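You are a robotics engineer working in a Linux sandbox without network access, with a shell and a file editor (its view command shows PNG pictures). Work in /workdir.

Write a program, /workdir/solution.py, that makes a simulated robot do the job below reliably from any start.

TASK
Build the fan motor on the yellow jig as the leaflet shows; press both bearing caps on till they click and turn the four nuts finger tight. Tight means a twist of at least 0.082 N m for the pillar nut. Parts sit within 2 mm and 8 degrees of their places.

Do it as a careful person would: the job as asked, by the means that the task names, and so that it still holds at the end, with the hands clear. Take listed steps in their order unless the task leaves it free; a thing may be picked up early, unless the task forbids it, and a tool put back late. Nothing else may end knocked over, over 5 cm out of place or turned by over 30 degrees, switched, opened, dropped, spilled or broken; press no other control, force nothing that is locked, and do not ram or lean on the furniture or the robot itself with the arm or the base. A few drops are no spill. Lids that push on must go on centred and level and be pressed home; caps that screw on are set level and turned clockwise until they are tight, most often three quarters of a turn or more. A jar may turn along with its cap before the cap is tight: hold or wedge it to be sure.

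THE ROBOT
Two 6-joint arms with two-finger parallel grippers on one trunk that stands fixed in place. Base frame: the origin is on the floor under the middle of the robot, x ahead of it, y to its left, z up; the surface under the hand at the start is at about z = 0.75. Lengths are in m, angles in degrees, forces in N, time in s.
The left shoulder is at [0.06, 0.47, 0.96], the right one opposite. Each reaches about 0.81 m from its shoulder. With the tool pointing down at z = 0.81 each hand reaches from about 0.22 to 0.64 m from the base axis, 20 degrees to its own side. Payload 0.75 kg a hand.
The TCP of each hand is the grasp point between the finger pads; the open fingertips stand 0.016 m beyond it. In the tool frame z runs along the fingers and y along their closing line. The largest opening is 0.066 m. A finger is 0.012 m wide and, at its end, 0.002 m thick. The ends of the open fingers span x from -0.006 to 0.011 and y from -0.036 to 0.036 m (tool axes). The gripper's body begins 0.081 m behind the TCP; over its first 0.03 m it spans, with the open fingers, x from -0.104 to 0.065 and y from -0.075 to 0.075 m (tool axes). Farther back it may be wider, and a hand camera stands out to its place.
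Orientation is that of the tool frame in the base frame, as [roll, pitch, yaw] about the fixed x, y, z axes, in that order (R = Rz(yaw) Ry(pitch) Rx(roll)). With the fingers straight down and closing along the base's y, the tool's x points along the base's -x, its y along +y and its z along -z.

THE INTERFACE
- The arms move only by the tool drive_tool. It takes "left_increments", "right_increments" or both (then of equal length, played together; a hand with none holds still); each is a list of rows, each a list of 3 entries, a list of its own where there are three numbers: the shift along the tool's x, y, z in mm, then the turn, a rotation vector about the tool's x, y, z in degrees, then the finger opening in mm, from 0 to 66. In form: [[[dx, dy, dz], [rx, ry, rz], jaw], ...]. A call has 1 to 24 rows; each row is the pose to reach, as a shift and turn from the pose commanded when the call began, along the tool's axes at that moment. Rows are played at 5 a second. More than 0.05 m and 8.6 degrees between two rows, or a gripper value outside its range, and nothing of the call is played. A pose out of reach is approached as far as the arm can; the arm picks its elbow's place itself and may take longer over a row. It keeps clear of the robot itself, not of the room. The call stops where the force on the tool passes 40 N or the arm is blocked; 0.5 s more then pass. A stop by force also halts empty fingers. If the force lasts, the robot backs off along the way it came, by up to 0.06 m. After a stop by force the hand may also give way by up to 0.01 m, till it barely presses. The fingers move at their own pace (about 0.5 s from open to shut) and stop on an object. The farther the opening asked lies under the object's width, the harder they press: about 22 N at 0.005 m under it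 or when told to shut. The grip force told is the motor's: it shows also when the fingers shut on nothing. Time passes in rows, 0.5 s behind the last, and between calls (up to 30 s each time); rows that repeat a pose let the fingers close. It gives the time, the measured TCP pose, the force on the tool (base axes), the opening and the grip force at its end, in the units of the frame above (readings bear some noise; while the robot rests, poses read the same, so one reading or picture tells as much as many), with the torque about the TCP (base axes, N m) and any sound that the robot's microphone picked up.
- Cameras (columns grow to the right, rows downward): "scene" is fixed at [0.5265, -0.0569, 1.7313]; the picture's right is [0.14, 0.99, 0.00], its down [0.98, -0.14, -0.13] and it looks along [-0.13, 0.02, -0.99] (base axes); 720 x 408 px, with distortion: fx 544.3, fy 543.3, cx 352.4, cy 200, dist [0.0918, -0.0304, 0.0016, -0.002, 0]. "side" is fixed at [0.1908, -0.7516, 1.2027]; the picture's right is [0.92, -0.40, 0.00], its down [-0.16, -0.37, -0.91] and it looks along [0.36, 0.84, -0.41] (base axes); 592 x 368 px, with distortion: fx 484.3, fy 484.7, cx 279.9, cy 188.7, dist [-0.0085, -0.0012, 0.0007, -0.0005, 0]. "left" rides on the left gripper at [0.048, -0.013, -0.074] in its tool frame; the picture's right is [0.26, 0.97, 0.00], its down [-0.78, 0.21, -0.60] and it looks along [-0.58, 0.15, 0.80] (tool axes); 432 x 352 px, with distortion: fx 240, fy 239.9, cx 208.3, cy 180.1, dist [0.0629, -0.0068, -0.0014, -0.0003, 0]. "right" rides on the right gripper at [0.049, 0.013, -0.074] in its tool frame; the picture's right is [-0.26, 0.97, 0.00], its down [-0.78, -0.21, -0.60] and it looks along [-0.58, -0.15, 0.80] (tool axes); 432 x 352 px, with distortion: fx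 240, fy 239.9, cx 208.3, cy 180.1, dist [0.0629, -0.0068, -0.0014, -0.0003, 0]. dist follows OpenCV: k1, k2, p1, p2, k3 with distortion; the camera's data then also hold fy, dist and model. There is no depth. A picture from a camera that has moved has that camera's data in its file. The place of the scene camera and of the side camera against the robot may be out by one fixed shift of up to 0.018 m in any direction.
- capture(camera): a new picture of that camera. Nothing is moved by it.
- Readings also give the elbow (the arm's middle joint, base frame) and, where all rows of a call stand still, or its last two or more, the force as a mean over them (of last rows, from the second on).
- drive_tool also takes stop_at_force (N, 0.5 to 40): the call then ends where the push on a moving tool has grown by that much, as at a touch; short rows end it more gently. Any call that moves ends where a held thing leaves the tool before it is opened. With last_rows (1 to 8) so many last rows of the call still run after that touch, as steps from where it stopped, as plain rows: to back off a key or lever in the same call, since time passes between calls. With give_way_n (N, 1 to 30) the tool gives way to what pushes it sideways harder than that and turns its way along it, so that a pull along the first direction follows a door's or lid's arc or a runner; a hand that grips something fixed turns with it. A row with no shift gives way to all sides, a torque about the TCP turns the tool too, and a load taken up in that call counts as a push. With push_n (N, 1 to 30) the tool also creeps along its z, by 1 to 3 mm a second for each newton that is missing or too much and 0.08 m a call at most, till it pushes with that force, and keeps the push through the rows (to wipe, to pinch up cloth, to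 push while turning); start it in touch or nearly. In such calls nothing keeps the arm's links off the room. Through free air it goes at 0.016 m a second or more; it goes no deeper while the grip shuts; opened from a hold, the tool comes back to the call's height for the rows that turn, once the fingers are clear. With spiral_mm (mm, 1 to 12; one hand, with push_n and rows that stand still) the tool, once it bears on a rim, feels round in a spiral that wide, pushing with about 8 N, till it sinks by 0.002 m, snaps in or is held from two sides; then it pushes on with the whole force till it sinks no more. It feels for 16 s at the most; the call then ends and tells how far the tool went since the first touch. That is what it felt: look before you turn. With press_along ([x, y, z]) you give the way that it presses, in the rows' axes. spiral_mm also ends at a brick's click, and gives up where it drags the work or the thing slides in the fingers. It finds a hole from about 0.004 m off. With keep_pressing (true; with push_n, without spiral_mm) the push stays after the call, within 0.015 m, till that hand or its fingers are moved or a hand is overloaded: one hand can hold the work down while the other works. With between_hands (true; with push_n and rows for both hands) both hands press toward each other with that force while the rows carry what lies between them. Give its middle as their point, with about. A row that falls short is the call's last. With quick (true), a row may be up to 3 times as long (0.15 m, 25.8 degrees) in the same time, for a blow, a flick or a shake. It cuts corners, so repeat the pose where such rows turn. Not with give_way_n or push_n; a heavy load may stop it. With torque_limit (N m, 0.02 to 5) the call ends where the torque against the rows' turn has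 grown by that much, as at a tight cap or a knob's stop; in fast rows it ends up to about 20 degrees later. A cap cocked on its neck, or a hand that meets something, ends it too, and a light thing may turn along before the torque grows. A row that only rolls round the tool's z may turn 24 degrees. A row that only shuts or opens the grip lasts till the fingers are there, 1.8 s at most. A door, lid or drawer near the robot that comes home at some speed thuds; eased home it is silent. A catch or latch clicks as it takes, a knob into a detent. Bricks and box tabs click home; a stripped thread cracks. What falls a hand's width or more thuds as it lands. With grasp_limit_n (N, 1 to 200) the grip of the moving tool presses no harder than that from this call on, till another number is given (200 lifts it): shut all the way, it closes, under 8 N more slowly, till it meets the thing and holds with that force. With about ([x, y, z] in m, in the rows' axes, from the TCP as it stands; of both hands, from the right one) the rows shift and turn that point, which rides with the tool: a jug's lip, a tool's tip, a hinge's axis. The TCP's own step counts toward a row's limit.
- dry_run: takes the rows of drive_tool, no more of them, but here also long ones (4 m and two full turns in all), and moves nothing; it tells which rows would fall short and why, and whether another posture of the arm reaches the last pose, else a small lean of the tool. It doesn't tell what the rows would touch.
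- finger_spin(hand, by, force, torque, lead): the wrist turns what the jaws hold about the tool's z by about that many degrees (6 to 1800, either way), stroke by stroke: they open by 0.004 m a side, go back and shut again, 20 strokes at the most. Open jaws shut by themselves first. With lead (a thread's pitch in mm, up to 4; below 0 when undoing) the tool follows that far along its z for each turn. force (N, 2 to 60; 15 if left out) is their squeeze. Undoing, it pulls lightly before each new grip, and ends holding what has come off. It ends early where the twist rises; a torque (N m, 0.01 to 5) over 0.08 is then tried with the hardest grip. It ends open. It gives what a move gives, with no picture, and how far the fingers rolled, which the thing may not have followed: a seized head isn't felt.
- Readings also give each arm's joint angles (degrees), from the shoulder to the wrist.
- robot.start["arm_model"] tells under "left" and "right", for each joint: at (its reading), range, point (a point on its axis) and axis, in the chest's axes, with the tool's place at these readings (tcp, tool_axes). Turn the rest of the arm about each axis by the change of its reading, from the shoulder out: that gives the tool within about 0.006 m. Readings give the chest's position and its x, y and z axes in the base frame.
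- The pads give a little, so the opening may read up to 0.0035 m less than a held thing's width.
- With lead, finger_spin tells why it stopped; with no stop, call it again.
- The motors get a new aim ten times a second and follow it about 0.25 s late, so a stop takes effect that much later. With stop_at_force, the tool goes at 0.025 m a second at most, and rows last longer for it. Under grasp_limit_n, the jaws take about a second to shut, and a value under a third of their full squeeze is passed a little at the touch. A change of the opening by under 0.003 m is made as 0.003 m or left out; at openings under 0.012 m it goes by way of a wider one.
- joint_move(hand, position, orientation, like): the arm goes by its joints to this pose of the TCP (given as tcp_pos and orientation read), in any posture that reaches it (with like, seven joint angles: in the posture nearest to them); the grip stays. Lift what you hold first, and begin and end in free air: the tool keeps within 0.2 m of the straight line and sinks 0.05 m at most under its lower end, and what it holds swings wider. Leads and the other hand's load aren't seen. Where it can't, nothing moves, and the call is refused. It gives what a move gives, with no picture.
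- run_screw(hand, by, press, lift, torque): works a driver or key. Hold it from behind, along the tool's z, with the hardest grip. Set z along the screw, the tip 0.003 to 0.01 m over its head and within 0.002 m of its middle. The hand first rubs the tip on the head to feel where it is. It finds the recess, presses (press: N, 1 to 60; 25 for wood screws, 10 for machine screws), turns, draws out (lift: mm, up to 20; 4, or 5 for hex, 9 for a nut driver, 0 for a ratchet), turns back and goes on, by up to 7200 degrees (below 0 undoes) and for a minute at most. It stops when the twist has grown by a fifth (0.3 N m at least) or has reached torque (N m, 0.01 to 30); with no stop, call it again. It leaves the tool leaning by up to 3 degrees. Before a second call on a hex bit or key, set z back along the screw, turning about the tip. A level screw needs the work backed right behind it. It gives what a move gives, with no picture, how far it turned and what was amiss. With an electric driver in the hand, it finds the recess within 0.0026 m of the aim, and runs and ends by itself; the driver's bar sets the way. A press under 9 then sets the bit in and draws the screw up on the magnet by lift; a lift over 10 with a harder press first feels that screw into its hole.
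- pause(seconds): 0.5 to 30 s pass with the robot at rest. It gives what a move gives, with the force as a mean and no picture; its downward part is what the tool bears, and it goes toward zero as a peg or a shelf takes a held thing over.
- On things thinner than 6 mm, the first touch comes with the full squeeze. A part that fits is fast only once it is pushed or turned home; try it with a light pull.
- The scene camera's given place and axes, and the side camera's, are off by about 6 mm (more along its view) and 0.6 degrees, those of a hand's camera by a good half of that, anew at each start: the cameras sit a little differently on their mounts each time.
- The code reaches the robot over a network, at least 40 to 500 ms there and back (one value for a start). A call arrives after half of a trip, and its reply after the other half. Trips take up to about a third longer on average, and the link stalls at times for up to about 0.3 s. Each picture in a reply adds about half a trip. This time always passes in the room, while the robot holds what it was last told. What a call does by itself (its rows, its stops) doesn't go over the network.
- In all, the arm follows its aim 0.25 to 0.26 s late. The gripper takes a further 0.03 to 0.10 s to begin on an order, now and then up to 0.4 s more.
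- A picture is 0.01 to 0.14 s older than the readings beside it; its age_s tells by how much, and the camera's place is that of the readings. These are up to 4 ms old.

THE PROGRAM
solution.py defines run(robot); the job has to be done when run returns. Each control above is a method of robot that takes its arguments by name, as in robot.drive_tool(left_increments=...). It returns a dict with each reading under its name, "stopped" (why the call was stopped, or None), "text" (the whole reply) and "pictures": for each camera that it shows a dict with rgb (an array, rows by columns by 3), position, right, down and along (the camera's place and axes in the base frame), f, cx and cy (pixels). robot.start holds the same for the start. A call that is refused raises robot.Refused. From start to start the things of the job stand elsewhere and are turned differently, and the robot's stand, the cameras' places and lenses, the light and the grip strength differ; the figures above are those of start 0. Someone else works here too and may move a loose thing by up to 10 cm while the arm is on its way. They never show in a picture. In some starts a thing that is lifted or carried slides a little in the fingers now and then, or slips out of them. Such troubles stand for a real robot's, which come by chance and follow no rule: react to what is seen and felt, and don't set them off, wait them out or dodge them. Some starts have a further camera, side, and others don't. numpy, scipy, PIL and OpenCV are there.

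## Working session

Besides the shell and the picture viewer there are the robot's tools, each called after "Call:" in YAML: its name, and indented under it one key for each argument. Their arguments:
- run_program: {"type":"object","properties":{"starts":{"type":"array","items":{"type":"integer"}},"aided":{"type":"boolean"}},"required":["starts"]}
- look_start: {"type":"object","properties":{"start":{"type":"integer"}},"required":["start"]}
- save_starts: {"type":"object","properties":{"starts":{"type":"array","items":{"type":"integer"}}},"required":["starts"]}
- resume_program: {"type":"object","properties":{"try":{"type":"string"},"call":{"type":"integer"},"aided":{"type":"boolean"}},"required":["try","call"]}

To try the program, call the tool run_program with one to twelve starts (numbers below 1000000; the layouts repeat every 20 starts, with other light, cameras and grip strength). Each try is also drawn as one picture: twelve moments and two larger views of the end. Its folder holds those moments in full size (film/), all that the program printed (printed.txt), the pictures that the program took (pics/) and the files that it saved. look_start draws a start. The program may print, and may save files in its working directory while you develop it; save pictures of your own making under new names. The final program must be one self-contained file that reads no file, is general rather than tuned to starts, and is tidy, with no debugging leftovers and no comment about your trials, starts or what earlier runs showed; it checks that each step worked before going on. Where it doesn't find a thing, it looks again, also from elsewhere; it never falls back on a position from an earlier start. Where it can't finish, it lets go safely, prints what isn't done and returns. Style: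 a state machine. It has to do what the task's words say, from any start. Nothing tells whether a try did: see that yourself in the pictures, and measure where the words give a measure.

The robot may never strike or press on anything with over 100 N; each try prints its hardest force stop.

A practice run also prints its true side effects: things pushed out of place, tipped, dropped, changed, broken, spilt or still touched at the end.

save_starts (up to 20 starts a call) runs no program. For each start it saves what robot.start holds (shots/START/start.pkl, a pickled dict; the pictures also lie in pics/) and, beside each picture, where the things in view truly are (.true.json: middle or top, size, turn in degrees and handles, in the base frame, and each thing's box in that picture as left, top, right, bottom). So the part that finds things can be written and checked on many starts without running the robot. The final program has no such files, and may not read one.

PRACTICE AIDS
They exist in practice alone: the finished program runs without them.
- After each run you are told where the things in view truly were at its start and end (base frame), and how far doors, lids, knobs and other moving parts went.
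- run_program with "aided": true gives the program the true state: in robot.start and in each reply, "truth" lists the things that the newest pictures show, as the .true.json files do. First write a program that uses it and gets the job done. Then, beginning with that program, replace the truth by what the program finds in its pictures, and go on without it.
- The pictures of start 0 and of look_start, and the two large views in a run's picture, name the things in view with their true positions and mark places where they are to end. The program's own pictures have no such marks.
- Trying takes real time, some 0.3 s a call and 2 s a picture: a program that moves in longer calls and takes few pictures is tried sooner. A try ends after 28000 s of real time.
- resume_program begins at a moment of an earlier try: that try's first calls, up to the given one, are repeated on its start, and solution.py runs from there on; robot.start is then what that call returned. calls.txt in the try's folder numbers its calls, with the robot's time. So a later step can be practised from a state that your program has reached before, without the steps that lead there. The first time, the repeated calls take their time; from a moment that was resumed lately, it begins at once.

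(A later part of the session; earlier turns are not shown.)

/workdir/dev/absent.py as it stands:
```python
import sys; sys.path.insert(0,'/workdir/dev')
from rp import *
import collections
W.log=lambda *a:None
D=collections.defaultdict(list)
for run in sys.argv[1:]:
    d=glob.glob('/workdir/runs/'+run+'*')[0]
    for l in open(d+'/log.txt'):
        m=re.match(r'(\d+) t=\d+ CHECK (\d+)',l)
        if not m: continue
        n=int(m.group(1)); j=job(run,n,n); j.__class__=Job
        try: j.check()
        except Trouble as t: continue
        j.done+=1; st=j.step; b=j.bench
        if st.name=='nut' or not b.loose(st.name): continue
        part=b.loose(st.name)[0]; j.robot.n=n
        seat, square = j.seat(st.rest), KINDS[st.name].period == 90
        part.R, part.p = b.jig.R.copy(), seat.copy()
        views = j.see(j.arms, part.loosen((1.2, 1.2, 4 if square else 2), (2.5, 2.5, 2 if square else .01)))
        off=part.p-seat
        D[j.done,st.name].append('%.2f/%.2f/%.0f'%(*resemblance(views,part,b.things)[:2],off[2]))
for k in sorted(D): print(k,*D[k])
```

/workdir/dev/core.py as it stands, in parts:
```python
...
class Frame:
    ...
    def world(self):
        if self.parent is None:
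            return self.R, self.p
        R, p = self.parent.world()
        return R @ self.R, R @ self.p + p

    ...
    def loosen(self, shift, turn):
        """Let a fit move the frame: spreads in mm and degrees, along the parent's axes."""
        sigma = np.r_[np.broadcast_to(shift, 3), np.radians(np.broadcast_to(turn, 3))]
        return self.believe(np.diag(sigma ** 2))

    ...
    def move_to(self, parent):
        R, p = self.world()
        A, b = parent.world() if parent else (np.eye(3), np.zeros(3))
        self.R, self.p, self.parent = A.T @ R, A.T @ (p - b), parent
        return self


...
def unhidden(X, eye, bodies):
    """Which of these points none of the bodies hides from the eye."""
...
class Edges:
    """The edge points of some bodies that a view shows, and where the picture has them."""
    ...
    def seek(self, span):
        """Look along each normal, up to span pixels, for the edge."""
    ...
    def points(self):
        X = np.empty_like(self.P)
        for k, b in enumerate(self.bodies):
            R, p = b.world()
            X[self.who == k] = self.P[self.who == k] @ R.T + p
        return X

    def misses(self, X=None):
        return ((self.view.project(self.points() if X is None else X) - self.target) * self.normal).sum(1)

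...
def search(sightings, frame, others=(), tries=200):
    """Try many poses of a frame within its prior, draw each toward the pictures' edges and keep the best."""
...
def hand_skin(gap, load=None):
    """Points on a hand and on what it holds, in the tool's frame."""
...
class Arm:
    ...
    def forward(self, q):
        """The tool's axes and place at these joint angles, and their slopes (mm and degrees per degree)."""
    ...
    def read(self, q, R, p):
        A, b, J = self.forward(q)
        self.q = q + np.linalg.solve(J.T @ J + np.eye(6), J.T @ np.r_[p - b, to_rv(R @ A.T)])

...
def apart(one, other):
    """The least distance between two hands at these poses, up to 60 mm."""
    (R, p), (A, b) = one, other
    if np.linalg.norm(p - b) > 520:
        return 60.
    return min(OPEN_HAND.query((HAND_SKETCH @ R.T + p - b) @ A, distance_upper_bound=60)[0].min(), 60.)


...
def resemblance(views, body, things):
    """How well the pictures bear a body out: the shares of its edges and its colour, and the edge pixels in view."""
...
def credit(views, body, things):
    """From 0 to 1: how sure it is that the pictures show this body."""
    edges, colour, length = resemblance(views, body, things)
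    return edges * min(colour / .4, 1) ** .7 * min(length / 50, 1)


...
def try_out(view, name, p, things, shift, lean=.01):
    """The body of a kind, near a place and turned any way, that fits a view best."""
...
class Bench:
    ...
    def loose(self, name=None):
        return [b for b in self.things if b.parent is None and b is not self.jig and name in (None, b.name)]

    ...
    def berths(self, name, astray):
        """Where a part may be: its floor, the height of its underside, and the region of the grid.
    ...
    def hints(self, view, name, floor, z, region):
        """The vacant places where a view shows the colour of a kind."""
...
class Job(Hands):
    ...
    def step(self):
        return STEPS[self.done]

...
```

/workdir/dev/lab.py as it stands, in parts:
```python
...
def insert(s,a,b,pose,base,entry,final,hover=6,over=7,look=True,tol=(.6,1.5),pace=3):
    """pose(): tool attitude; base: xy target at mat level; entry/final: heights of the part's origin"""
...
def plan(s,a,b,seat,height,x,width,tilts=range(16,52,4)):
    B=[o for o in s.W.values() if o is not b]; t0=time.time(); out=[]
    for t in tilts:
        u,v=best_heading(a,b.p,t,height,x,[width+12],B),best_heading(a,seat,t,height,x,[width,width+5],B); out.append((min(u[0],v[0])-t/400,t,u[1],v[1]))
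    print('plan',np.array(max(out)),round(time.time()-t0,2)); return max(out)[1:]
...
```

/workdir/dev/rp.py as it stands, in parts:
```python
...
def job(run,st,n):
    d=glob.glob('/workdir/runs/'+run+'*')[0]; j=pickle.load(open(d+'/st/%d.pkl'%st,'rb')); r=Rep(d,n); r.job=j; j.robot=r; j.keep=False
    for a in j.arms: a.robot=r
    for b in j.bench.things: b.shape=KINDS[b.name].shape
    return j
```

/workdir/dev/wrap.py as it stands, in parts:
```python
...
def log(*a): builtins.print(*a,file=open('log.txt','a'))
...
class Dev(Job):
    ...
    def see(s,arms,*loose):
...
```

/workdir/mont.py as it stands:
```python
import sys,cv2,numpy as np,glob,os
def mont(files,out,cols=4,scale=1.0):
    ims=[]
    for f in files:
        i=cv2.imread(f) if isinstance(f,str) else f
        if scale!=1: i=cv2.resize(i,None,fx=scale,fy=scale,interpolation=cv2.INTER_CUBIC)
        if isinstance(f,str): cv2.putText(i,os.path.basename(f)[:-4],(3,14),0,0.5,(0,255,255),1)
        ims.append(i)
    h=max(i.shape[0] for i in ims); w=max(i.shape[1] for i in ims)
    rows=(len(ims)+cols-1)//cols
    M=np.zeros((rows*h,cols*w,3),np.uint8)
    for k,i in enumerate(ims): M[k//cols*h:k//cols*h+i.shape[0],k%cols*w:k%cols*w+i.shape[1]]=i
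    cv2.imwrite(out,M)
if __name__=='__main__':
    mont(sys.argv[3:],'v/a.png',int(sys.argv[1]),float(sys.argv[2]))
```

```bash
cd /workdir; n=$(grep -n "stopped short" runs/056_start152/log.txt | head -1 | cut -d: -f1); sed -n "$((n-14)),$((n+22))p" runs/056_start152/log.txt | sed 's/  */ /g' | cut -c1-220
```

```text
874 t=1556 TIGHTEN 16 nut
 874 straddle [-0.36 0.88 -0.4 ]
 885 wrench r [ 30. 60. 104.] idle 0.02 False [-0.01 0.03 0.09 0.14 0.14 0.19 0.21 0.2 0.26] [11.9 11.1 11.1 11.1 11.1 11.1 11.1 11.1 11.3]
 887 see r 0.63/2234 sur [-0. -0. -0.1] 0.0 | jig 0.44 0.36 218 moved [0. 0.1 0. ] [-0. 0. 0.] at [0. 0. 0.] [-0. 0. -1.]
 887 nut height 87.53 49 [ 0.72 0.23 294.46] jig [516.75 -60.84] -0.5
 887 straddle [-0.64 -0.45 0.31]
 892 wrench r [ 30. 60. 104.] idle 0.02 True [0.3 0.08 0.22] [11.6 11.9 12.4]
 894 see r 0.62/2245 sur [-0. 0. 0.] 0.0 | jig 0.29 0.33 214 moved [ 0. -0.1 -0. ] [-0. 0. 0.] at [0. 0. 0.] [-0. 0. -0.]
 894 nut height 87.43 44 [ 0.69 0.18 295.68] jig [516.79 -60.95] -0.5
 894 straddle [-0.81 0.2 0.51]
 898 wrench r [ 30. 60. 104.] idle 0.02 True [0.3 0.22] [11.3 11.9]
 900 see r 0.62/2216 sur [-0. 0. 0.] 0.0 | jig 0.19 0.35 218 moved [ 0.2 -0.1 -0. ] [0. 0. 0.] at [0. 0. 0.] [-0. 0. -0.]
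 900 nut height 87.31 42 [ 0.63 0.18 296.77] jig [516.98 -61.04] -0.4
 !! 902 drive_tool None ['right hand out of reach, approached as far as the arm can: row 6 (row 6: the arm is stretched; short by 0.009 m and 1.0 degrees)']
>>> tighten, step 17: the right arm stopped short: None
903 t=1591 RECOVER 16 nut
906 t=1597 CHECK 16 nut
 908 see r 0.72/550 sur [-0.1 0.2 0. ] 0.1 | jig 0.60 0.00 49 moved [ 0.7 -0.9 0. ] [ 0. -0. -1.] at [0. 0. 0.] [-0. 0. -1.]
>>> check, step 17: the nut is not seen on its rod
908 t=1598 RECOVER 16 nut
909 t=1600 CHOOSE 16 nut
909 t=1600 FIND 16 nut
 914 see l 0.66/683 sur [ 0.4 -0.1 0.8] 0.2 r 0.67/804 sur [-0.2 -0.6 -0.4] 0.2
 918 see l 0.63/553 sur [0.2 0.3 0.1] 0.1 r 0.62/822 sur [-0.5 -1.3 -1.1] 0.5
 922 see l 0.57/1361 sur [-0.1 -0. 0.3] 0.1 r 0.66/1494 sur [0.2 1. 1.2] 0.4
 926 see l 0.64/474 sur [ 0.1 0.1 -0.1] 0.1 r 0.64/525 sur [ 1. 1.7 -2.1] 0.5
 928 see r 0.59/2295 sur [ 1.3 -1.4 2. ] 0.1
 933 see l 0.65/104 sur [-0.2 0.1 -0.3] 0.1 r 0.64/1535 sur [-0.9 -0.2 0.3] 0.2
 937 see l 0.80/92 sur [-0.3 -0.2 -0.1] 0.1 r 0.50/319 sur [0.1 0.2 0.2] 0.1
 941 see l 0.69/668 sur [0.5 0. 0.4] 0.2 r 0.63/1064 sur [-0.2 -0.2 -0.1] 0.1
 945 see l 0.00/0 sur [0. 0. 0.] 0.0 r 0.65/147 sur [-0.1 1.1 0.2] 0.5
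 map [517.65 -61.97 755.17] -1.3 [533. -57. 755.17] [111. 305.] missing ['nut'] [('nut', 616, -175), ('nut', 616, -223)]
945 t=1681 CHOOSE 16 nut
 plan 0.94 right [ 615.78 -223.36 756.97] 25 50 89 None
945 t=1681 PICK 16 nut
 947 see r 0.75/394 sur [ 0.3 0.9 -0.2] 0.2 | nut 0.80 0.50 259 moved [1.1 1.9 0.2] [-0. 0. 10.] at [ 99.3 -159.5 2. ] [-0. 0. -0.]
 956 settle r 9 [0.31 0.2 1.72]
```

```bash
cd /workdir; cat > /tmp/t1.py <<'E'
import sys; sys.path.insert(0,'/workdir/dev')
from rp import *
j=job('056_start144',909,909); L,R=j.arms
T={}
for l in open('runs/056_start144/trace.txt'):
    m=re.match(r'(\d+) \w+ (\w) \d+ [\d.]+ \[.*?\] \[(.*?)\]',l)
    if m: T[int(m.group(1))]=(m.group(2),np.delete(eval(m.group(3)),2))
q={}
def chain(a,q):
    s=a.side; R1=Rz(s*q[0]); el=a.shoulder+R1@Ry(q[1])@UPPER_ARM; w=el+(R1@Ry(q[1]+q[2]))[:,2]*FOREARM; return el,w,a.forward(q)[1]
def seg(a,b,c,d):
    t=np.linspace(0,1,40)[:,None]; return np.linalg.norm((a+(b-a)*t)[:,None]-(c+(d-c)*t)[None],axis=2).min()
for n in sorted(T):
    q[T[n][0]]=T[n][1]
    if n in(909,910,928,929,930,935,939,943,947,951,954):
        A,B=L.forward(q['l'])[:2],R.forward(q['r'])[:2]; cl,cr=chain(L,q['l']),chain(R,q['r'])
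        X=(hand_skin(OPEN)@A[0].T+A[1]-B[1])@B[0]; d,i=OPEN_HAND.query(X); k=d.argmin()
        print(n,'apart %.0f'%apart(A,B),'%.0f'%d.min(),'l',hand_skin(OPEN)[k].round(),'r',OPEN_HAND.data[i[k]].round(),'hand-hand %.0f'%seg(*cl[1:],*cr[1:]),'lfore-rhand %.0f'%seg(*cl[:2],*cr[1:]),'lhand-rfore %.0f'%seg(*cl[1:],*cr[:2]),'wr',np.linalg.norm(cl[1]-cr[1]).round())
E
python3 /tmp/t1.py; grep -B12 -A8 "would meet" runs/051_start129/log.txt | sed 's/  */ /g' | cut -c1-170 | head -40
```

```text
909 apart 33 33 l [-105.   -7.  -95.] r [  32.   32. -173.] hand-hand 118 lfore-rhand 224 lhand-rfore 185 wr 224.0
910 apart 33 33 l [-105.   28.  -95.] r [  33.    5. -182.] hand-hand 117 lfore-rhand 210 lhand-rfore 165 wr 210.0
928 apart 13 13 l [-105.   28.  -95.] r [  33.   33. -182.] hand-hand 112 lfore-rhand 192 lhand-rfore 159 wr 192.0
929 apart 14 14 l [-105.   28.  -95.] r [  33.   14. -182.] hand-hand 111 lfore-rhand 189 lhand-rfore 155 wr 189.0
930 apart 14 14 l [-105.   28.  -95.] r [  33.   14. -182.] hand-hand 111 lfore-rhand 189 lhand-rfore 155 wr 189.0
935 apart 16 16 l [-105.   28.  -95.] r [  33.   14. -182.] hand-hand 113 lfore-rhand 190 lhand-rfore 156 wr 190.0
939 apart 18 18 l [-105.   28.  -95.] r [  32.   14. -173.] hand-hand 115 lfore-rhand 191 lhand-rfore 157 wr 191.0
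943 apart 19 19 l [-105.   28.  -95.] r [  32.   14. -173.] hand-hand 117 lfore-rhand 192 lhand-rfore 156 wr 192.0
947 apart 3 3 l [-105.   -7.  -95.] r [  31.   13. -144.] hand-hand 114 lfore-rhand 161 lhand-rfore 148 wr 161.0
951 apart 9 9 l [-105.   14.  -95.] r [  30.   30. -125.] hand-hand 124 lfore-rhand 169 lhand-rfore 158 wr 169.0
954 apart 9 8 l [-91. -28. -95.] r [ 68.  -6. -98.] hand-hand 133 lfore-rhand 179 lhand-rfore 167 wr 179.0
 711 nut height 86.74 39 [ 0.87 0.35 296.69] jig [525.6 -65.32] 0.8
713 t=1303 NEXT 15 nut
>>> step 16 is done: nut
713 t=1303 CHOOSE 16 nut
 plan 0.33 right [ 626.12 -274.47 757.03] 25 38 93 None
713 t=1303 PICK 16 nut
 715 see r 0.62/581 sur [-0.1 0.7 -0.9] 0.5 | nut 0.49 0.50 260 moved [-0.8 1.3 0. ] [ 0. -0. -4.] at [ 99.8 -207.9 1.8] [ 0. 0. 34.]
 718 settle r 3 [ 0.03 -0.06 -0.01]
 721 see r 0.61/691 sur [0.2 0.4 0.6] 0.1 | nut 0.42 0.52 248 moved [0.3 0.1 0.2] [-0. -1. -0.] at [ 99.8 -207.9 32.9] [ 0. -1. 34.]
 722 see r 0.66/690 sur [0.1 0. 0.1] 0.0 | nut 0.54 0.51 247 moved [ 0.7 0.3 -3.6] [ 2. -9. 0.] at [ 98.3 -208.6 36.8] [ 1. -9. 33.]
722 t=1316 FIT 16 nut
 726 see l 0.61/1685 sur [ 0.9 -0.3 -0.3] 0.1 r 0.74/1850 sur [ 1.3 -2.1 6.6] 1.8 | nut 0.42 0.38 374 moved [0.1 0.1 0.6] [-0. 1. 1.] at [ 14.1 -31.3 96. ] [-1. 2. 93.]
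 !! 728 drive_tool None ["right hand out of reach, approached as far as the arm can: row 19 (row 19: the arm would meet the robot's body; short by 0.005 m and 0.0 degrees
>>> fit, step 17: the right arm stopped short: None
729 t=1336 RECOVER 16 nut
729 t=1336 FIT 16 nut
 733 see l 0.59/1743 sur [-0.1 -0. -0.1] 0.0 r 0.53/1907 sur [ 2.8 0.2 -6.9] 0.5 | nut 0.33 0.30 388 moved [-0.3 0.1 0.5] [-0. 0. 0.] at [ 13.2 -26.9 99.4] [ 1. 2. 91.]
 735 see l 0.65/1745 sur [ 0.1 -0.1 -0. ] 0.0 r 0.77/1911 sur [ 0.5 1.9 -2.8] 0.9 | nut 0.78 0.32 379 moved [-2.8 -0.6 5.5] [ 4. 1. 16.] at [ 13.6 -21.6 92.3] [-0. 4. 75.
 !! 737 drive_tool None ["right hand out of reach, approached as far as the arm can: row 19 (row 19: the arm would meet the robot's body; short by 0.004 m and 0.0 degrees
>>> fit, step 17: the right arm stopped short: None
738 t=1355 RECOVER 16 nut
738 t=1355 FIT 16 nut
 742 see l 0.60/1756 sur [-0. 0. -0.1] 0.0 r 0.72/1890 sur [-4.1 -2.8 -1. ] 0.9 | nut 0.34 0.23 348 moved [ 0.3 -0.1 -0.3] [-0. -4. 0.] at [ 15.4 -25. 117.4] [ 2. -0. 76.
 744 see l 0.65/1762 sur [ 0. -0. -0.] 0.0 r 0.78/1852 sur [-0.2 -0. -0. ] 0.0 | nut 0.77 0.17 316 moved [-2.6 0.2 0.9] [ -4. -12. -16.] at [ 14.7 -22.1 116.5] [ 9. -6. 9
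 !! 747 drive_tool None ["right hand out of reach, approached as far as the arm can: row 18 (row 18: the arm would meet the robot's body; short by 0.035 m and 1.0 degrees
>>> fit, step 17: the right arm stopped short: None
748 t=1375 RECOVER 16 nut
748 t=1375 FIT 16 nut
 753 see l 0.85/97 sur [-0.2 0. -0.1] 0.1 r 0.75/1929 sur [ 5.5 5.8 -0.1] 0.6 | nut 0.69 0.21 165 moved [-0.6 -0. 0.3] [ 0. -2. -1.] at [ 8.8 -27.7 108. ] [ 1. -1. 92.]
 !! 756 drive_tool None ["right hand out of reach, approached as far as the arm can: row 16 (row 16: the arm would meet the robot's body; short by 0.014 m and 0.0 degrees
>>> fit, step 17: the right arm stopped short: None
757 t=1398 RECOVER 16 nut
757 t=1398 FIT 16 nut
 763 see l 0.77/99 sur [-0. 0. -0.] 0.0 r 0.76/1853 sur [-5.8 -4.8 0.6] 0.8 | nut 0.74 0.23 165 moved [-0.1 -0. 0.2] [-0. -0. -0.] at [ 7. -32.6 115.8] [ 0. -2. 93.]
 !! 766 drive_tool None ["right hand out of reach, approached as far as the arm can: row 18 (row 18: the arm would meet the robot's body; short by 0.017 m and 0.0 degrees
>>> fit, step 17: the right arm stopped short: None
767 t=1427 RECOVER 16 nut
767 t=1427 FIT 16 nut
 773 see l 0.63/96 sur [ 0.1 -0. 0.1] 0.1 r 0.74/1873 sur [1. 1. 0.7] 0.2 | nut 0.79 0.21 165 moved [-0.1 -0. 0.3] [-0. 0. -0.] at [ 7. -31.2 107.2] [ 1. -1. 93.]
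 !! 776 drive_tool None ["right hand out of reach, approached as far as the arm can: row 18 (row 18: the arm would meet the robot's body; short by 0.02 m and 0.0 degrees)
```

```bash
cd /workdir; cat > dev/gaps.py <<'E'
import glob,re,sys,collections,numpy as np
D=collections.defaultdict(list); N=collections.defaultdict(list)
for f in sorted(sum([glob.glob('runs/%s_start*/log.txt'%r) for r in sys.argv[1:]],[])):
    G={}
    for l in open(f.replace('log','trace')):
        w=l.split()
        try: G[int(w[0])]=float(w[-1])*1000
        except ValueError: pass
    L=open(f).read().split('\n'); st=None
    for i,l in enumerate(L):
        m=re.match(r'\d+ t=\d+ (\w+) (\d+) (.*)',l)
        if m: st=(int(m.group(2)),m.group(3)) if m.group(1)=='FIT' else None
        m=re.match(r'\s*(\d+) sink ([\d.]+) \[(.*?)\] F \[(.*?)\]',l)
        if m and st:
            n=int(m.group(1)); w=re.search(r'(\d+) wiggled ([\d.]+) -> ([\d.]+)',L[i+1]); g0=G[max(k for k in G if k<n)]
            if w: D[st].append('%s@%d %s>%s g%.1f,%.1f F%.0f'%(f.split('/')[1][-3:],n,w.group(2),w.group(3),G[n]-g0,G[int(w.group(1))]-g0,float(m.group(4).split()[2])))
            else: N[st].append(G[n]-g0)
for k in sorted(N):
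    print(k,np.percentile(N[k],[0,50,100]).round(1),' | '.join(x for x in D[k] if x[:3] not in('123','122','133') or k[1]=='washer'))
E
python3 dev/gaps.py 051 054 056
```

```text
(0, 'rear bell') [0. 0. 0.] 
(1, 'bush') [0.  0.  0.2] 127@94 30.8>30.7 g0.0,0.0 F5 | 135@89 30.5>28.7 g0.0,-0.1 F6 | 142@97 31.7>29.2 g0.0,0.0 F-0 | 147@87 30.6>28.6 g-0.2,-0.2 F6 | 148@89 30.5>28.9 g0.0,0.0 F6
(2, 'felt') [-1.   0.   0.2] 142@149 36.7>33.6 g-0.3,-0.3 F6
(3, 'cap') [-0.3  0.   0. ] 127@168 37.3>31.6 g0.0,0.0 F5 | 128@211 37.5>32.4 g0.0,0.0 F5 | 148@159 37.4>32.1 g0.0,0.0 F5
(4, 'stator') [0. 0. 0.] 126@239 51.9>50.0 g0.0,0.0 F-2 | 128@272 95.8>87.0 g0.2,0.0 F2 | 129@196 51.9>49.5 g0.0,0.0 F-2 | 131@209 95.3>86.3 g0.0,0.0 F3 | 134@211 95.2>85.1 g0.0,0.0 F4 | 144@250 96.5>86.9 g0.0,0.0 F3 | 148@231 96.7>88.0 g0.0,0.0 F3 | 152@288 94.9>88.0 g0.0,0.0 F4
(5, 'armature') [0. 0. 0.] 144@300 60.9>62.5 g0.0,0.0 F-0
(6, 'spacer') [-0.2  0.   0. ] 150@289 139.9>137.5 g0.0,0.0 F6 | 150@306 139.5>137.3 g0.0,0.0 F3 | 150@327 139.4>135.4 g0.0,0.0 F5
(7, 'front bell') [0. 0. 0.] 127@312 122.7>122.4 g0.0,0.0 F6 | 129@339 93.0>88.1 g0.0,0.0 F6 | 147@332 95.3>95.2 g0.2,0.0 F6 | 150@370 92.6>86.5 g0.0,0.0 F6
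(8, 'bush') [0. 0. 0.] 132@343 136.6>129.6 g0.0,0.0 F2 | 150@401 139.1>131.7 g0.0,0.0 F8
(9, 'felt') [-0.2  0.   0.3] 150@439 93.0>87.6 g0.0,0.2 F5
(10, 'cap') [-0.1  0.   0. ] 
(11, 'washer') [-0.7  0.   0.2] 125@438 94.4>88.4 g0.0,-0.1 F7 | 126@522 93.7>87.7 g0.0,-0.3 F8 | 126@529 93.4>88.1 g-0.3,-0.3 F11 | 147@490 93.7>91.3 g-0.3,-0.7 F4 | 147@557 94.2>88.3 g0.0,0.0 F6 | 149@490 93.8>87.3 g0.0,0.0 F8
(12, 'washer') [-0.1  0.   0. ] 123@509 94.8>89.1 g0.2,0.2 F5 | 124@518 93.0>90.0 g0.0,0.0 F4 | 129@573 93.4>88.6 g0.0,-0.3 F8 | 145@495 94.2>88.6 g0.0,0.0 F12
(13, 'washer') [0. 0. 0.] 122@524 94.7>87.5 g0.0,0.0 F9 | 126@602 94.0>88.0 g0.0,0.0 F9 | 137@540 93.5>86.5 g0.0,0.0 F11
(14, 'washer') [-0.2  0.   0.3] 122@539 95.5>95.4 g0.0,-0.2 F11 | 122@546 94.0>94.0 g0.2,0.2 F12 | 122@549 94.4>93.6 g0.0,0.0 F12 | 122@558 93.1>93.2 g0.0,0.0 F11 | 126@643 95.3>88.0 g0.0,-0.3 F9 | 132@537 95.9>96.0 g-0.3,-0.3 F11 | 137@565 93.9>87.2 g0.0,0.0 F9 | 145@551 93.4>88.0 g-0.3,-0.3 F10 | 146@557 95.4>95.3 g0.0,0.0 F7 | 146@568 95.6>88.5 g0.0,0.0 F7
(15, 'nut') [-0.2  0.   0.2] 126@672 94.4>91.8 g0.0,0.0 F11
(16, 'nut') [0. 0. 0.] 130@765 96.2>95.4 g0.0,0.0 F8 | 126@814 94.3>91.8 g0.0,0.0 F5 | 139@702 95.4>91.9 g0.0,0.0 F4 | 149@767 94.9>94.5 g0.0,0.0 F2 | 149@774 94.9>91.7 g0.0,0.0 F1 | 152@790 94.9>92.2 g0.0,0.0 F5
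(17, 'nut') [-0.1  0.   0.1] 126@946 93.8>92.1 g0.0,0.0 F7 | 126@1056 94.5>91.8 g0.0,0.0 F7 | 138@931 95.1>91.9 g0.0,0.0 F6 | 149@942 94.2>91.7 g0.0,0.0 F7
(18, 'nut') [0.  0.  0.3] 128@1070 92.6>92.4 g0.0,0.0 F5 | 136@1097 95.0>91.6 g0.0,0.0 F3 | 149@1071 97.4>96.6 g0.0,0.0 F7 | 149@1088 94.4>91.1 g0.0,0.0 F6 | 150@1046 94.9>91.9 g0.0,0.0 F6
```

```bash
cd /workdir; cat runs/0[3-5]*/printed.txt | grep -E "has been moved|not where it was" | sed 's/, step [0-9]*//' | sort | uniq -c; cat runs/0[3-5]*/printed.txt | grep -E "left the tool|left the fing" | cut -c1-30 | sort | uniq -c; ls runs/056_start147/st | tr '\n' ' '
cat > /tmp/t2.py <<'E'
import sys; sys.path.insert(0,'/workdir/dev')
from rp import *
W.log=lambda *a:None
for n in (503,507,511,515,519,527):
    j=job('056_start147',500,n); j.__class__=Job; b=j.bench
    views=j.see(j.arms)
    for v in views:
      for berth in b.berths('washer',True):
        for h in b.hints(v,'washer',*berth):
            body=try_out(v,'washer',h,b.things,(4.5,4.5,.01))
            print(n,v.arm.name,(h-b.jig.p).round(),(body.p-b.jig.p).round(1),np.round(resemblance([v],body,b.things),2),round(credit([v],body,b.things),2),round(credit(views,body,b.things),2))
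E
python3 /tmp/t2.py
```

```text
      6 a bush has been moved
      2 a cap has been moved
      1 a felt has been moved
      1 a nut has been moved
      3 a spacer has been moved
      5 pick: the armature is not where it was
     11 pick: the bush is not where it was
      3 pick: the cap is not where it was
      3 pick: the felt is not where it was
      1 pick: the front bell is not where it was
      1 pick: the nut is not where it was
      3 pick: the rear bell is not where it was
      3 pick: the spacer is not where it was
      1 the rear bell is not where it was
      1     raise (Slip if 'left the t
      1 core.Slip: the right arm stopp
      1 fit, step 1: the right arm sto
      1 fit, step 3: the felt has left
      1 fit, step 3: the left arm stop
      3 fit, step 8: the right arm sto
      1 fit, step 9: the right arm sto
      1 hand_over, step 5: the left ar
      3 pick, step 1: the left arm sto
      1 pick, step 3: the felt has lef
      1 tighten, step 16: the left arm
103.pkl 119.pkl 121.pkl 129.pkl 15.pkl 152.pkl 154.pkl 171.pkl 188.pkl 197.pkl 21.pkl 217.pkl 219.pkl 228.pkl 259.pkl 261.pkl 271.pkl 291.pkl 293.pkl 302.pkl 349.pkl 351.pkl 36.pkl 361.pkl 380.pkl 382.pkl 390.pkl 429.pkl 431.pkl 439.pkl 457.pkl 459.pkl 472.pkl 48.pkl 480.pkl 495.pkl 499.pkl 500.pkl 533.pkl 541.pkl 562.pkl 564.pkl 572.pkl 591.pkl 593.pkl 601.pkl 617.pkl 619.pkl 652.pkl 67.pkl 69.pkl 77.pkl 91.pkl 93.pkl 511 left [39. 36. 24.] [37.9 37.  23.8] [ 0.5   0.18 48.32] 0.27 0.27
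```

```bash
cd /workdir; grep -E "^(30[5-9]|31[0-3]|34[0-7]) " runs/056_start143/trace.txt | cut -c1-170; grep -E "^(29[5-9]|30[0-4]) " runs/056_start141/trace.txt | cut -c1-170;  grep -E "left the tool|left the fing" runs/0[3-5]*/printed.txt | cut -c6-100; python3 mont.py 2 1 runs/056_start143/see/03{10,44}.jpg
```

```text
305 drive r 4 601.0 [ 467.3 -203.4  793.6] [39.4, 30.5, 0.0, 105.4, -35.7, 26.8, 71.6] [-0.4, -0.9, 1.7] -0.08 0.066
306 joint r 0 602.3 [ 467.  -202.4  791.1] [39.3, 31.1, 0.0, 104.5, -33.1, 27.5, 69.2] [-3.0, -2.4, 0.9] 0.01 0.066
307 joint r 0 603.6 [ 468.7 -202.6  783.5] [39.3, 32.2, 0.0, 104.9, -36.7, 25.9, 72.9] [0.4, 0.5, 2.1] -0.06 0.066
308 drive r 2 605.3 [ 468.3 -202.4  783.1] [39.4, 32.2, 0.0, 105.1, -37.3, 25.8, 73.5] [0.2, 0.7, 4.2] -0.04 0.0574
309 drive r 6 607.4 [ 466.9 -200.5  814. ] [39.7, 28.1, 0.0, 104.6, -32.0, 29.6, 67.7] [1.2, -0.2, -4.1] 0.09 0.0574
311 drive l 18 613.4 [536.   61.7 967.7] [27.2, 45.4, 0.0, 51.7, 51.5, 69.0, -83.7] [-1.6, 1.5, 0.3] 0.12 0.0658
312 drive r 24 616.4 [ 467.  -197.1  893.5] [39.7, 19.2, 0.0, 101.0, -22.9, 39.8, 56.4] [-2.3, -1.4, -0.8] 0.06 0.0
313 joint r 0 617.6 [ 466.8 -197.6  893.6] [39.7, 19.2, 0.0, 101.0, -23.0, 40.0, 56.4] [-0.9, -0.7, -1.4] 0.04 0.0
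340 joint r 0 684.6 [ 496.8 -157.5  797.3] [26.2, 41.0, 0.0, 85.0, 37.6, 46.0, -87.3] [-5.1, -2.5, 1.2] -0.07 0.066
341 joint r 0 685.9 [ 497.1 -156.9  791.3] [25.9, 41.6, 0.0, 85.7, 40.2, 44.8, -89.9] [-0.2, 1.1, 1.2] 0.09 0.066
342 drive r 2 687.5 [ 497.2 -157.5  790.2] [25.9, 41.7, 0.0, 85.8, 40.3, 44.6, -90.0] [-0.7, -0.8, 5.3] 0.05 0.0574
343 drive r 6 689.7 [ 496.8 -157.9  819.5] [25.8, 38.4, 0.0, 85.4, 37.8, 47.7, -86.7] [0.0, 0.4, -3.9] -0.09 0.0574
345 drive l 21 696.2 [535.5  61.  972.3] [27.3, 44.9, 0.0, 51.6, 51.1, 68.9, -83.4] [-3.8, 3.5, 0.0] -0.05 0.0658
346 drive r 24 698.4 [ 496.2 -155.8  895.1] [25.8, 31.5, 0.0, 82.0, 34.0, 56.4, -80.1] [-0.4, 1.3, -3.8] -0.08 0.0
347 joint r 0 699.6 [ 496.  -156.2  895.2] [25.7, 31.5, 0.0, 81.9, 34.0, 56.6, -80.1] [-1.2, -0.3, -0.8] -0.02 0.0
295 drive r 4 521.9 [ 462.3 -175.1  799.4] [43.2, 31.0, 0.0, 104.7, -43.6, 26.1, 75.4] [0.5, 1.0, 0.7] -0.08 0.066
296 joint r 0 523.0 [ 461.6 -174.5  795.8] [42.8, 31.4, 0.0, 104.0, -39.7, 26.0, 71.2] [-2.1, -1.7, 1.6] 0.0 0.066
297 joint r 0 524.1 [ 461.8 -173.9  787.7] [43.2, 32.6, 0.0, 104.3, -44.2, 25.3, 75.9] [0.1, 1.3, 1.8] -0.04 0.066
298 drive r 2 525.5 [ 462.5 -173.6  787.9] [43.3, 32.7, 0.0, 104.3, -45.0, 25.1, 76.6] [0.0, -0.3, 4.9] -0.05 0.0576
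299 drive r 6 527.5 [ 463.8 -173.5  819.7] [43.3, 28.6, 0.0, 103.8, -39.5, 28.7, 70.7] [0.5, 0.8, -3.1] 0.06 0.0576
301 drive l 18 532.9 [533.1  53.5 944.9] [29.5, 48.6, 0.0, 46.5, 43.2, 70.6, -78.2] [-0.3, -0.5, 0.6] 0.02 0.0657
302 drive r 23 535.0 [ 465.5 -177.2  889.8] [43.3, 20.6, 0.0, 101.4, -32.2, 37.4, 61.3] [0.3, 0.2, -2.3] 0.01 0.0
303 joint r 0 536.0 [ 465.4 -177.3  889.8] [43.3, 20.6, 0.0, 101.4, -32.2, 37.4, 61.3] [1.9, 0.3, -1.8] 0.02 0.0
304 drive r 2 537.6 [ 465.4 -177.5  889.9] [43.3, 20.6, 0.0, 101.4, -32.2, 37.6, 61.3] [-0.9, -0.3, -1.3] 0.05 0.063
043_start9/printed.txt:tighten, step 16: the left arm stopped short: stopped in row 4 (left han
048_start109/printed.txt:fit, step 9: the right arm stopped short: stopped in row 3 (right hand
050_start114/printed.txt:pick, step 1: the left arm stopped short: stopped in row 6 (left hand)
050_start114/printed.txt:pick, step 1: the left arm stopped short: stopped in row 5 (left hand)
050_start118/printed.txt:hand_over, step 5: the left arm stopped short: stopped in row 15 (left
051_start128/printed.txt:fit, step 1: the right arm stopped short: stopped in row 5 (right hand
054_start129/printed.txt:pick, step 1: the left arm stopped short: stopped in row 6 (left hand)
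054_start133/printed.txt:pick, step 3: the felt has left the fingers
054_start133/printed.txt:fit, step 3: the felt has left the fingers
054_start133/printed.txt:fit, step 3: the left arm stopped short: stopped in row 22 (left hand)
055_start130/printed.txt:    raise (Slip if 'left the tool' in why else Trouble)(f'the {self.na
055_start130/printed.txt:core.Slip: the right arm stopped short: stopped in row 5 (right hand):
056_start141/printed.txt:fit, step 8: the right arm stopped short: stopped in row 6 (right hand
056_start143/printed.txt:fit, step 8: the right arm stopped short: stopped in row 7 (right hand
056_start143/printed.txt:fit, step 8: the right arm stopped short: stopped in row 6 (right hand
```

View /workdir/v/a.png

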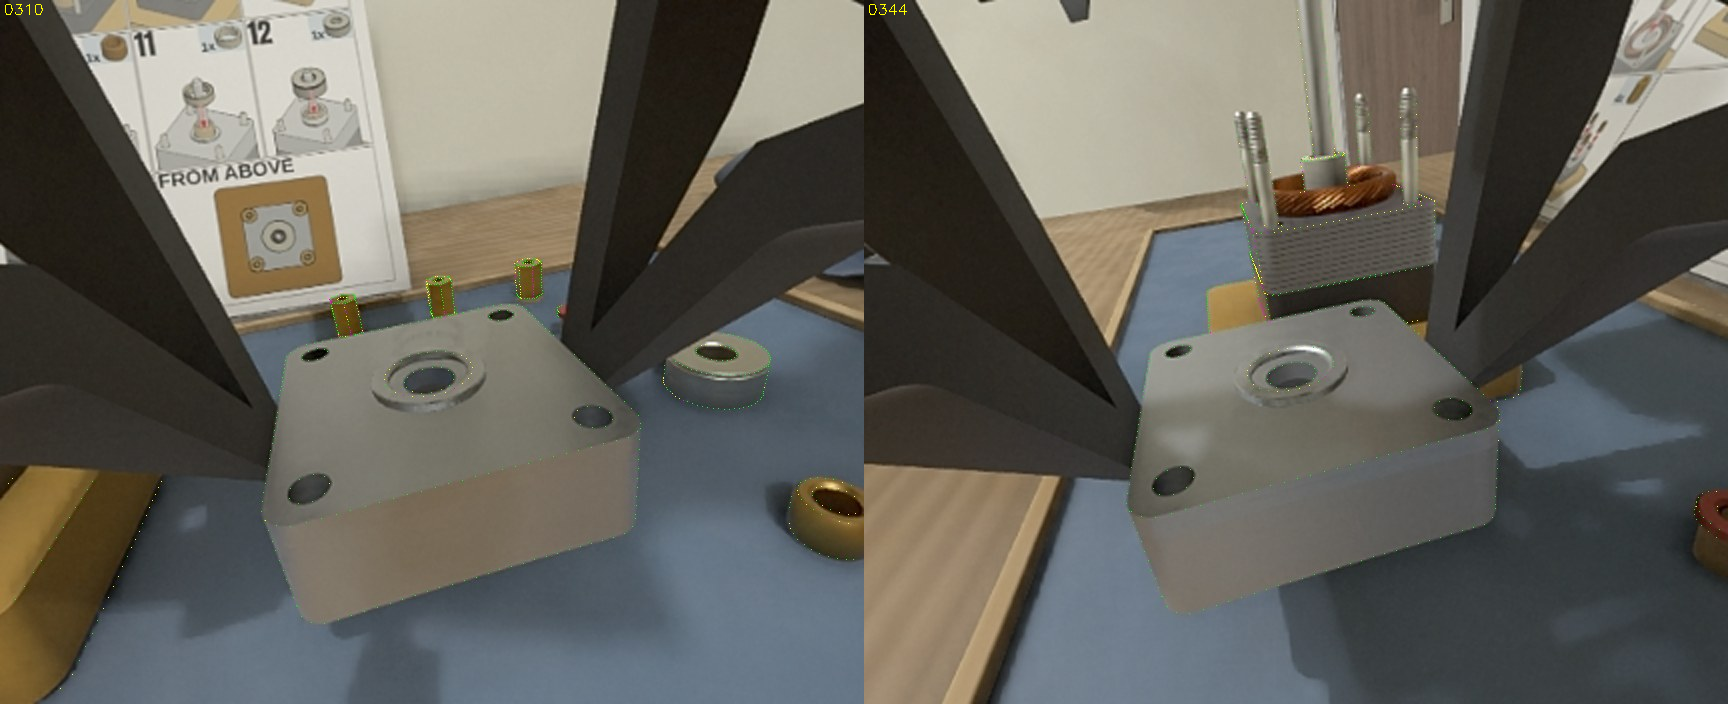

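```bash
cd /workdir; cat > /tmp/t3.py <<'E'
import glob,re,sys,collections,numpy as np
D=collections.defaultdict(list)
for f in sorted(sum([glob.glob('runs/%s_start*/log.txt'%r) for r in sys.argv[1:]],[])):
    L=open(f).read().split('\n')
    for i,l in enumerate(L):
        m=re.match(r'\d+ t=\d+ CHECK (\d+)',l)
        if m:
            for k in L[i+1:i+4]:
                n=re.search(r'\| ([a-z ]+) ([\d.]+) ([\d.]+) (\d+) moved \[(.*?)\] \[(.*?)\] at \[(.*?)\]',k)
                if n: D[int(m.group(1)),n.group(1)].append((float(n.group(2)),float(n.group(3)),float(n.group(7).split()[2]),f.split('/')[1][-3:])); break
for k in sorted(D):
    print(k,' '.join('%s:%.2f/%.2f/%.0f'%(x[3],*x[:3]) for x in sorted(D[k])[:6]))
E
python3 /tmp/t3.py 050 051 054 056; timeout 500 python3 dev/absent.py 056_start145 056_start148 056_start150 056_start151
```

```text
(0, 'rear bell') 128:0.21/0.02/26 114:0.69/0.17/24 123:0.71/0.15/24 147:0.72/0.15/24 142:0.72/0.16/24 117:0.73/0.14/24
(1, 'bush') 117:0.42/0.31/29 114:0.51/0.27/28 147:0.52/0.29/28 126:0.52/0.49/29 118:0.54/0.21/27 127:0.54/0.38/29
(2, 'felt') 133:0.20/0.01/32 133:0.35/0.01/30 142:0.77/0.73/31 112:0.78/0.63/31 140:0.80/0.69/31 117:0.80/0.70/31
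(3, 'cap') 117:0.59/0.86/30 147:0.63/0.86/30 116:0.64/0.87/30 142:0.65/0.85/30 152:0.66/0.79/30 123:0.67/0.79/30
(4, 'stator') 142:0.63/0.34/44 141:0.64/0.33/44 117:0.64/0.41/44 132:0.65/0.36/43 147:0.65/0.37/43 114:0.65/0.40/43
(5, 'armature') 142:0.52/0.67/44 138:0.56/0.00/42 116:0.59/0.36/44 147:0.59/0.61/43 146:0.60/0.00/41 123:0.60/0.00/42
(6, 'spacer') 126:0.61/0.77/66 126:0.63/0.76/66 117:0.64/0.78/65 131:0.66/0.74/65 138:0.66/0.78/66 147:0.66/0.79/65
(7, 'front bell') 143:0.39/0.34/63 141:0.46/0.00/46 143:0.57/0.00/45 142:0.66/0.39/64 151:0.67/0.40/64 147:0.67/0.48/64
(8, 'bush') 143:0.47/0.25/80 112:0.55/0.37/84 148:0.57/0.27/84 136:0.57/0.29/85 117:0.57/0.35/84 114:0.58/0.39/84
(9, 'felt') 143:0.26/0.07/84 114:0.42/0.09/86 138:0.46/0.09/86 147:0.46/0.34/86 127:0.49/0.11/86 126:0.49/0.18/86
(10, 'cap') 147:0.50/0.84/85 122:0.53/0.80/85 138:0.54/0.77/85 142:0.54/0.83/86 137:0.55/0.77/85 136:0.55/0.77/86
(11, 'washer') 147:0.24/0.00/83 137:0.31/0.14/85 152:0.51/0.29/84 114:0.51/0.54/83 113:0.53/0.30/84 123:0.56/0.18/84
(12, 'washer') 116:0.52/0.45/83 123:0.53/0.41/83 152:0.56/0.40/83 113:0.59/0.38/82 136:0.59/0.39/83 126:0.59/0.40/83
(13, 'washer') 116:0.54/0.10/82 142:0.59/0.08/82 152:0.61/0.00/82 136:0.61/0.09/85 110:0.63/0.28/82 128:0.63/0.29/82
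(14, 'washer') 117:0.57/0.36/82 122:0.58/0.11/82 123:0.59/0.31/84 122:0.60/0.21/84 114:0.60/0.36/83 149:0.61/0.35/82
(15, 'jig') 126:0.23/0.00/0
(16, 'jig') 122:0.59/0.12/0 152:0.60/0.00/0 122:0.72/0.16/0 122:0.74/0.13/0 130:0.85/0.21/0
(17, 'jig') 126:0.81/0.67/0 144:0.86/0.46/0 126:0.90/0.83/0 144:0.96/0.00/0
(18, 'jig') 122:0.89/0.44/0Traceback (most recent call last):
  File "/workdir/dev/absent.py", line 12, in <module>
    try: j.check()
         ~~~~~~~^^
  File "/workdir/dev/core.py", line 1805, in check
    edges, colour, _ = resemblance(self.see(self.arms, part), part, bench.things)
                                   ~~~~~~~~^^^^^^^^^^^^^^^^^
  File "/workdir/dev/core.py", line 1332, in see
    views = [arm.look() for arm in arms]
             ~~~~~~~~^^
  File "/workdir/dev/core.py", line 781, in look
    pic = self.robot.capture(camera=self.name)['pictures'][self.name]
          ~~~~~~~~~~~~~~~~~~^^^^^^^^^^^^^^^^^^
  File "/workdir/dev/rp.py", line 16, in capture
    s.n+=1; assert camera in s.P[s.n],(s.n,s.P[s.n]); p=load(s.P[s.n]); a=s.job.arms[camera=='right']
                             ~~~^^^^^
KeyError: 238
```

```bash
cd /workdir; cat > dev/absent.py <<'E'
import sys; sys.path.insert(0,'/workdir/dev')
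from rp import *
import collections
W.log=lambda *a:None
D=collections.defaultdict(list); P=collections.defaultdict(list)
def through(views,part,things):
    others=[b for b in things if b is not part]; t=np.zeros(2)
    for v in views:
        e=Edges(v,others).seek(1.5); h=~unhidden(e.points(),v.frame.world()[1],[part])
        t+=e.weight[h&(np.abs(e.misses())<.9)].sum(),e.share[h].sum()
    return t[0]/max(t[1],1e-6),3*t[1]
def one(j,part,n,spread):
    st=j.step; b=j.bench; j.robot.n=n
    seat, square = j.seat(st.rest), KINDS[st.name].period == 90
    part.R, part.p, part.parent = b.jig.R.copy(), seat.copy(), None
    part.loosen(*spread * np.array([[1, 1, 3.3], [2, 2, 1.7]] if square else [[1, 1, 1.7], [2, 2, .01]]))
    views = j.see(j.arms, part); off=part.p-seat
    return '%.2f/%.2f/%.0f|%.2f:%d'%(*resemblance(views,part,b.things)[:2],off[2],*through(views,part,b.things))
for run in sys.argv[1:]:
    d=glob.glob('/workdir/runs/'+run+'*')[0]
    for l in open(d+'/log.txt'):
        m=re.match(r'(\d+) t=\d+ CHECK (\d+)',l)
        if not m or int(m.group(2))>14: continue
        n=int(m.group(1)); j=job(run,n,n); j.__class__=Job; part=j.plan.part
        P[j.done,j.step.name].append(one(j,part,n,1.2)); part.move_to(j.bench.jig)
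        j.done+=1; st=j.step; b=j.bench
        if st.name=='nut' or not b.loose(st.name): continue
        D[j.done,st.name].append(one(j,b.loose(st.name)[0],n,1.2))
for k in sorted(P): print(k,'\n  in ',*P[k],'\n  out',*D[k])
E
(timeout 560 python3 dev/absent.py 056_start143 056_start147 056_start150 056_start142 > /tmp/a1.txt 2>&1 &  timeout 560 python3 dev/absent.py 056_start145 056_start148 056_start151 056_start152 054_start137 > /tmp/a2.txt 2>&1; wait); cat /tmp/a1.txt /tmp/a2.txt
```

```text
(0, 'rear bell') 
  in  0.74/0.16/0|0.19:516 0.72/0.15/0|0.15:484 0.79/0.18/0|0.21:488 0.70/0.16/0|0.14:491 
  out
(1, 'bush') 
  in  0.62/0.29/1|0.14:37 0.51/0.29/0|0.36:37 0.68/0.29/1|0.31:49 0.59/0.22/1|0.20:46 
  out 0.43/0.01/-2|0.67:36 0.34/0.01/-1|0.45:43 0.41/0.05/-2|0.74:27 0.37/0.01/-1|0.47:36
(2, 'felt') 
  in  0.84/0.74/0|0.22:121 0.81/0.73/0|0.17:120 0.93/0.67/1|0.17:93 0.72/0.73/1|0.15:64 
  out 0.39/0.00/-2|0.35:90 0.28/0.00/1|0.42:117 0.40/0.00/-1|0.41:83 0.33/0.01/-1|0.40:87
(3, 'cap') 
  in  0.74/0.81/1|0.20:534 0.63/0.86/1|0.22:264 0.73/0.86/0|0.24:536 0.65/0.85/1|0.16:507 
  out 0.31/0.27/-2|0.70:497 0.31/0.43/-2|0.71:482 0.35/0.31/-2|0.81:513 0.24/0.44/0|0.59:273
(4, 'stator') 
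  in  0.67/0.35/0|0.17:1347 0.65/0.37/-0|0.15:1365 0.72/0.37/1|0.19:1322 0.62/0.34/0|0.15:1440 
  out 0.31/0.02/-14|0.71:1466 0.32/0.01/3|0.55:1040 0.35/0.02/-15|0.73:1431 0.35/0.03/-14|0.58:1473
(5, 'armature') 
  in  0.70/0.26/1|0.40:4 0.59/0.61/1|0.17:60 0.69/0.27/2|0.00:4 0.54/0.68/1|0.23:120 
  out 0.26/0.12/1|0.66:33 0.19/0.11/1|0.80:29 0.25/0.09/1|0.72:38 0.25/0.11/1|0.00:0
(6, 'spacer') 
  in  0.75/0.80/0|0.07:53 0.65/0.79/0|0.11:68 0.73/0.76/0|0.08:57 0.75/0.81/1|0.03:61 
  out 0.24/0.07/-1|0.68:39 0.19/0.18/-0|0.49:57 0.44/0.06/-0|0.51:41 0.14/0.14/1|0.50:58
(7, 'front bell') 
  in  0.56/0.00/-18|0.71:289 0.38/0.34/-0|0.62:752 0.66/0.48/0|0.07:1073 0.76/0.42/1|0.09:1025 0.66/0.39/1|0.07:1052 
  out 0.25/0.23/0|0.70:1011 0.30/0.21/-0|0.59:1111 0.26/0.20/-1|0.68:1109 0.31/0.23/0|0.61:1064
(8, 'bush') 
  in  0.47/0.25/-4|0.22:107 0.73/0.33/1|0.23:133 0.67/0.33/1|0.15:142 0.63/0.33/1|0.17:125 
  out 0.31/0.02/-3|0.54:105 0.13/0.01/-1|0.42:91 0.16/0.02/-1|0.50:135 0.20/0.03/-1|0.70:117 0.24/0.03/-2|0.52:101
(9, 'felt') 
  in  0.27/0.08/-1|0.33:137 0.46/0.34/0|0.17:136 0.58/0.35/1|0.14:140 0.54/0.41/1|0.16:132 
  out 0.30/0.18/-0|0.39:147 0.25/0.19/-3|0.72:137 0.33/0.28/-2|0.63:166 0.32/0.24/-2|0.69:113
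(10, 'cap') 
  in  0.51/0.84/-0|0.14:470 0.66/0.84/0|0.17:537 0.54/0.83/1|0.12:575 
  out 0.28/0.12/-3|0.29:518 0.24/0.58/2|0.45:511 0.31/0.58/2|0.51:519 0.26/0.54/1|0.48:540
(11, 'washer') 
  in  0.27/0.00/-1|0.63:37 0.67/0.45/0|0.24:24 0.65/0.15/0|0.40:40 0.73/0.10/1|0.20:39 
  out 0.17/0.00/-0|0.39:31 0.33/0.00/-1|0.31:33 0.15/0.00/-0|0.40:28
(12, 'washer') 
  in  0.61/0.42/1|0.14:54 0.67/0.43/1|0.32:54 0.63/0.35/-1|0.71:35 
  out 0.36/0.00/-2|0.71:33 0.37/0.00/-1|0.68:38 0.24/0.00/1|0.50:59 0.29/0.01/0|0.37:58
(13, 'washer') 
  in  0.68/0.31/-2|0.78:11 0.77/0.48/1|0.32:30 0.61/0.08/-1|0.45:21 
  out 0.27/0.00/1|0.62:24 0.28/0.00/-1|0.83:22 0.38/0.00/-2|0.00:0
(14, 'washer') 
  in  0.67/0.34/1|0.37:47 0.66/0.36/1|0.27:38 
  out 0.37/0.00/1|0.41:45 0.44/0.00/-1|0.60:40
Traceback (most recent call last):
  File "/workdir/dev/absent.py", line 25, in <module>
    P[j.done,j.step.name].append(one(j,part,n,1.2)); part.move_to(j.bench.jig)
                                 ~~~^^^^^^^^^^^^^^
  File "/workdir/dev/absent.py", line 17, in one
    views = j.see(j.arms, part); off=part.p-seat
  File "/workdir/dev/core.py", line 1332, in see
    views = [arm.look() for arm in arms]
             ~~~~~~~~^^
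  File "/workdir/dev/core.py", line 781, in look
    pic = self.robot.capture(camera=self.name)['pictures'][self.name]
          ~~~~~~~~~~~~~~~~~~^^^^^^^^^^^^^^^^^^
  File "/workdir/dev/rp.py", line 16, in capture
    s.n+=1; assert camera in s.P[s.n],(s.n,s.P[s.n]); p=load(s.P[s.n]); a=s.job.arms[camera=='right']
                             ~~~^^^^^
KeyError: 238
```

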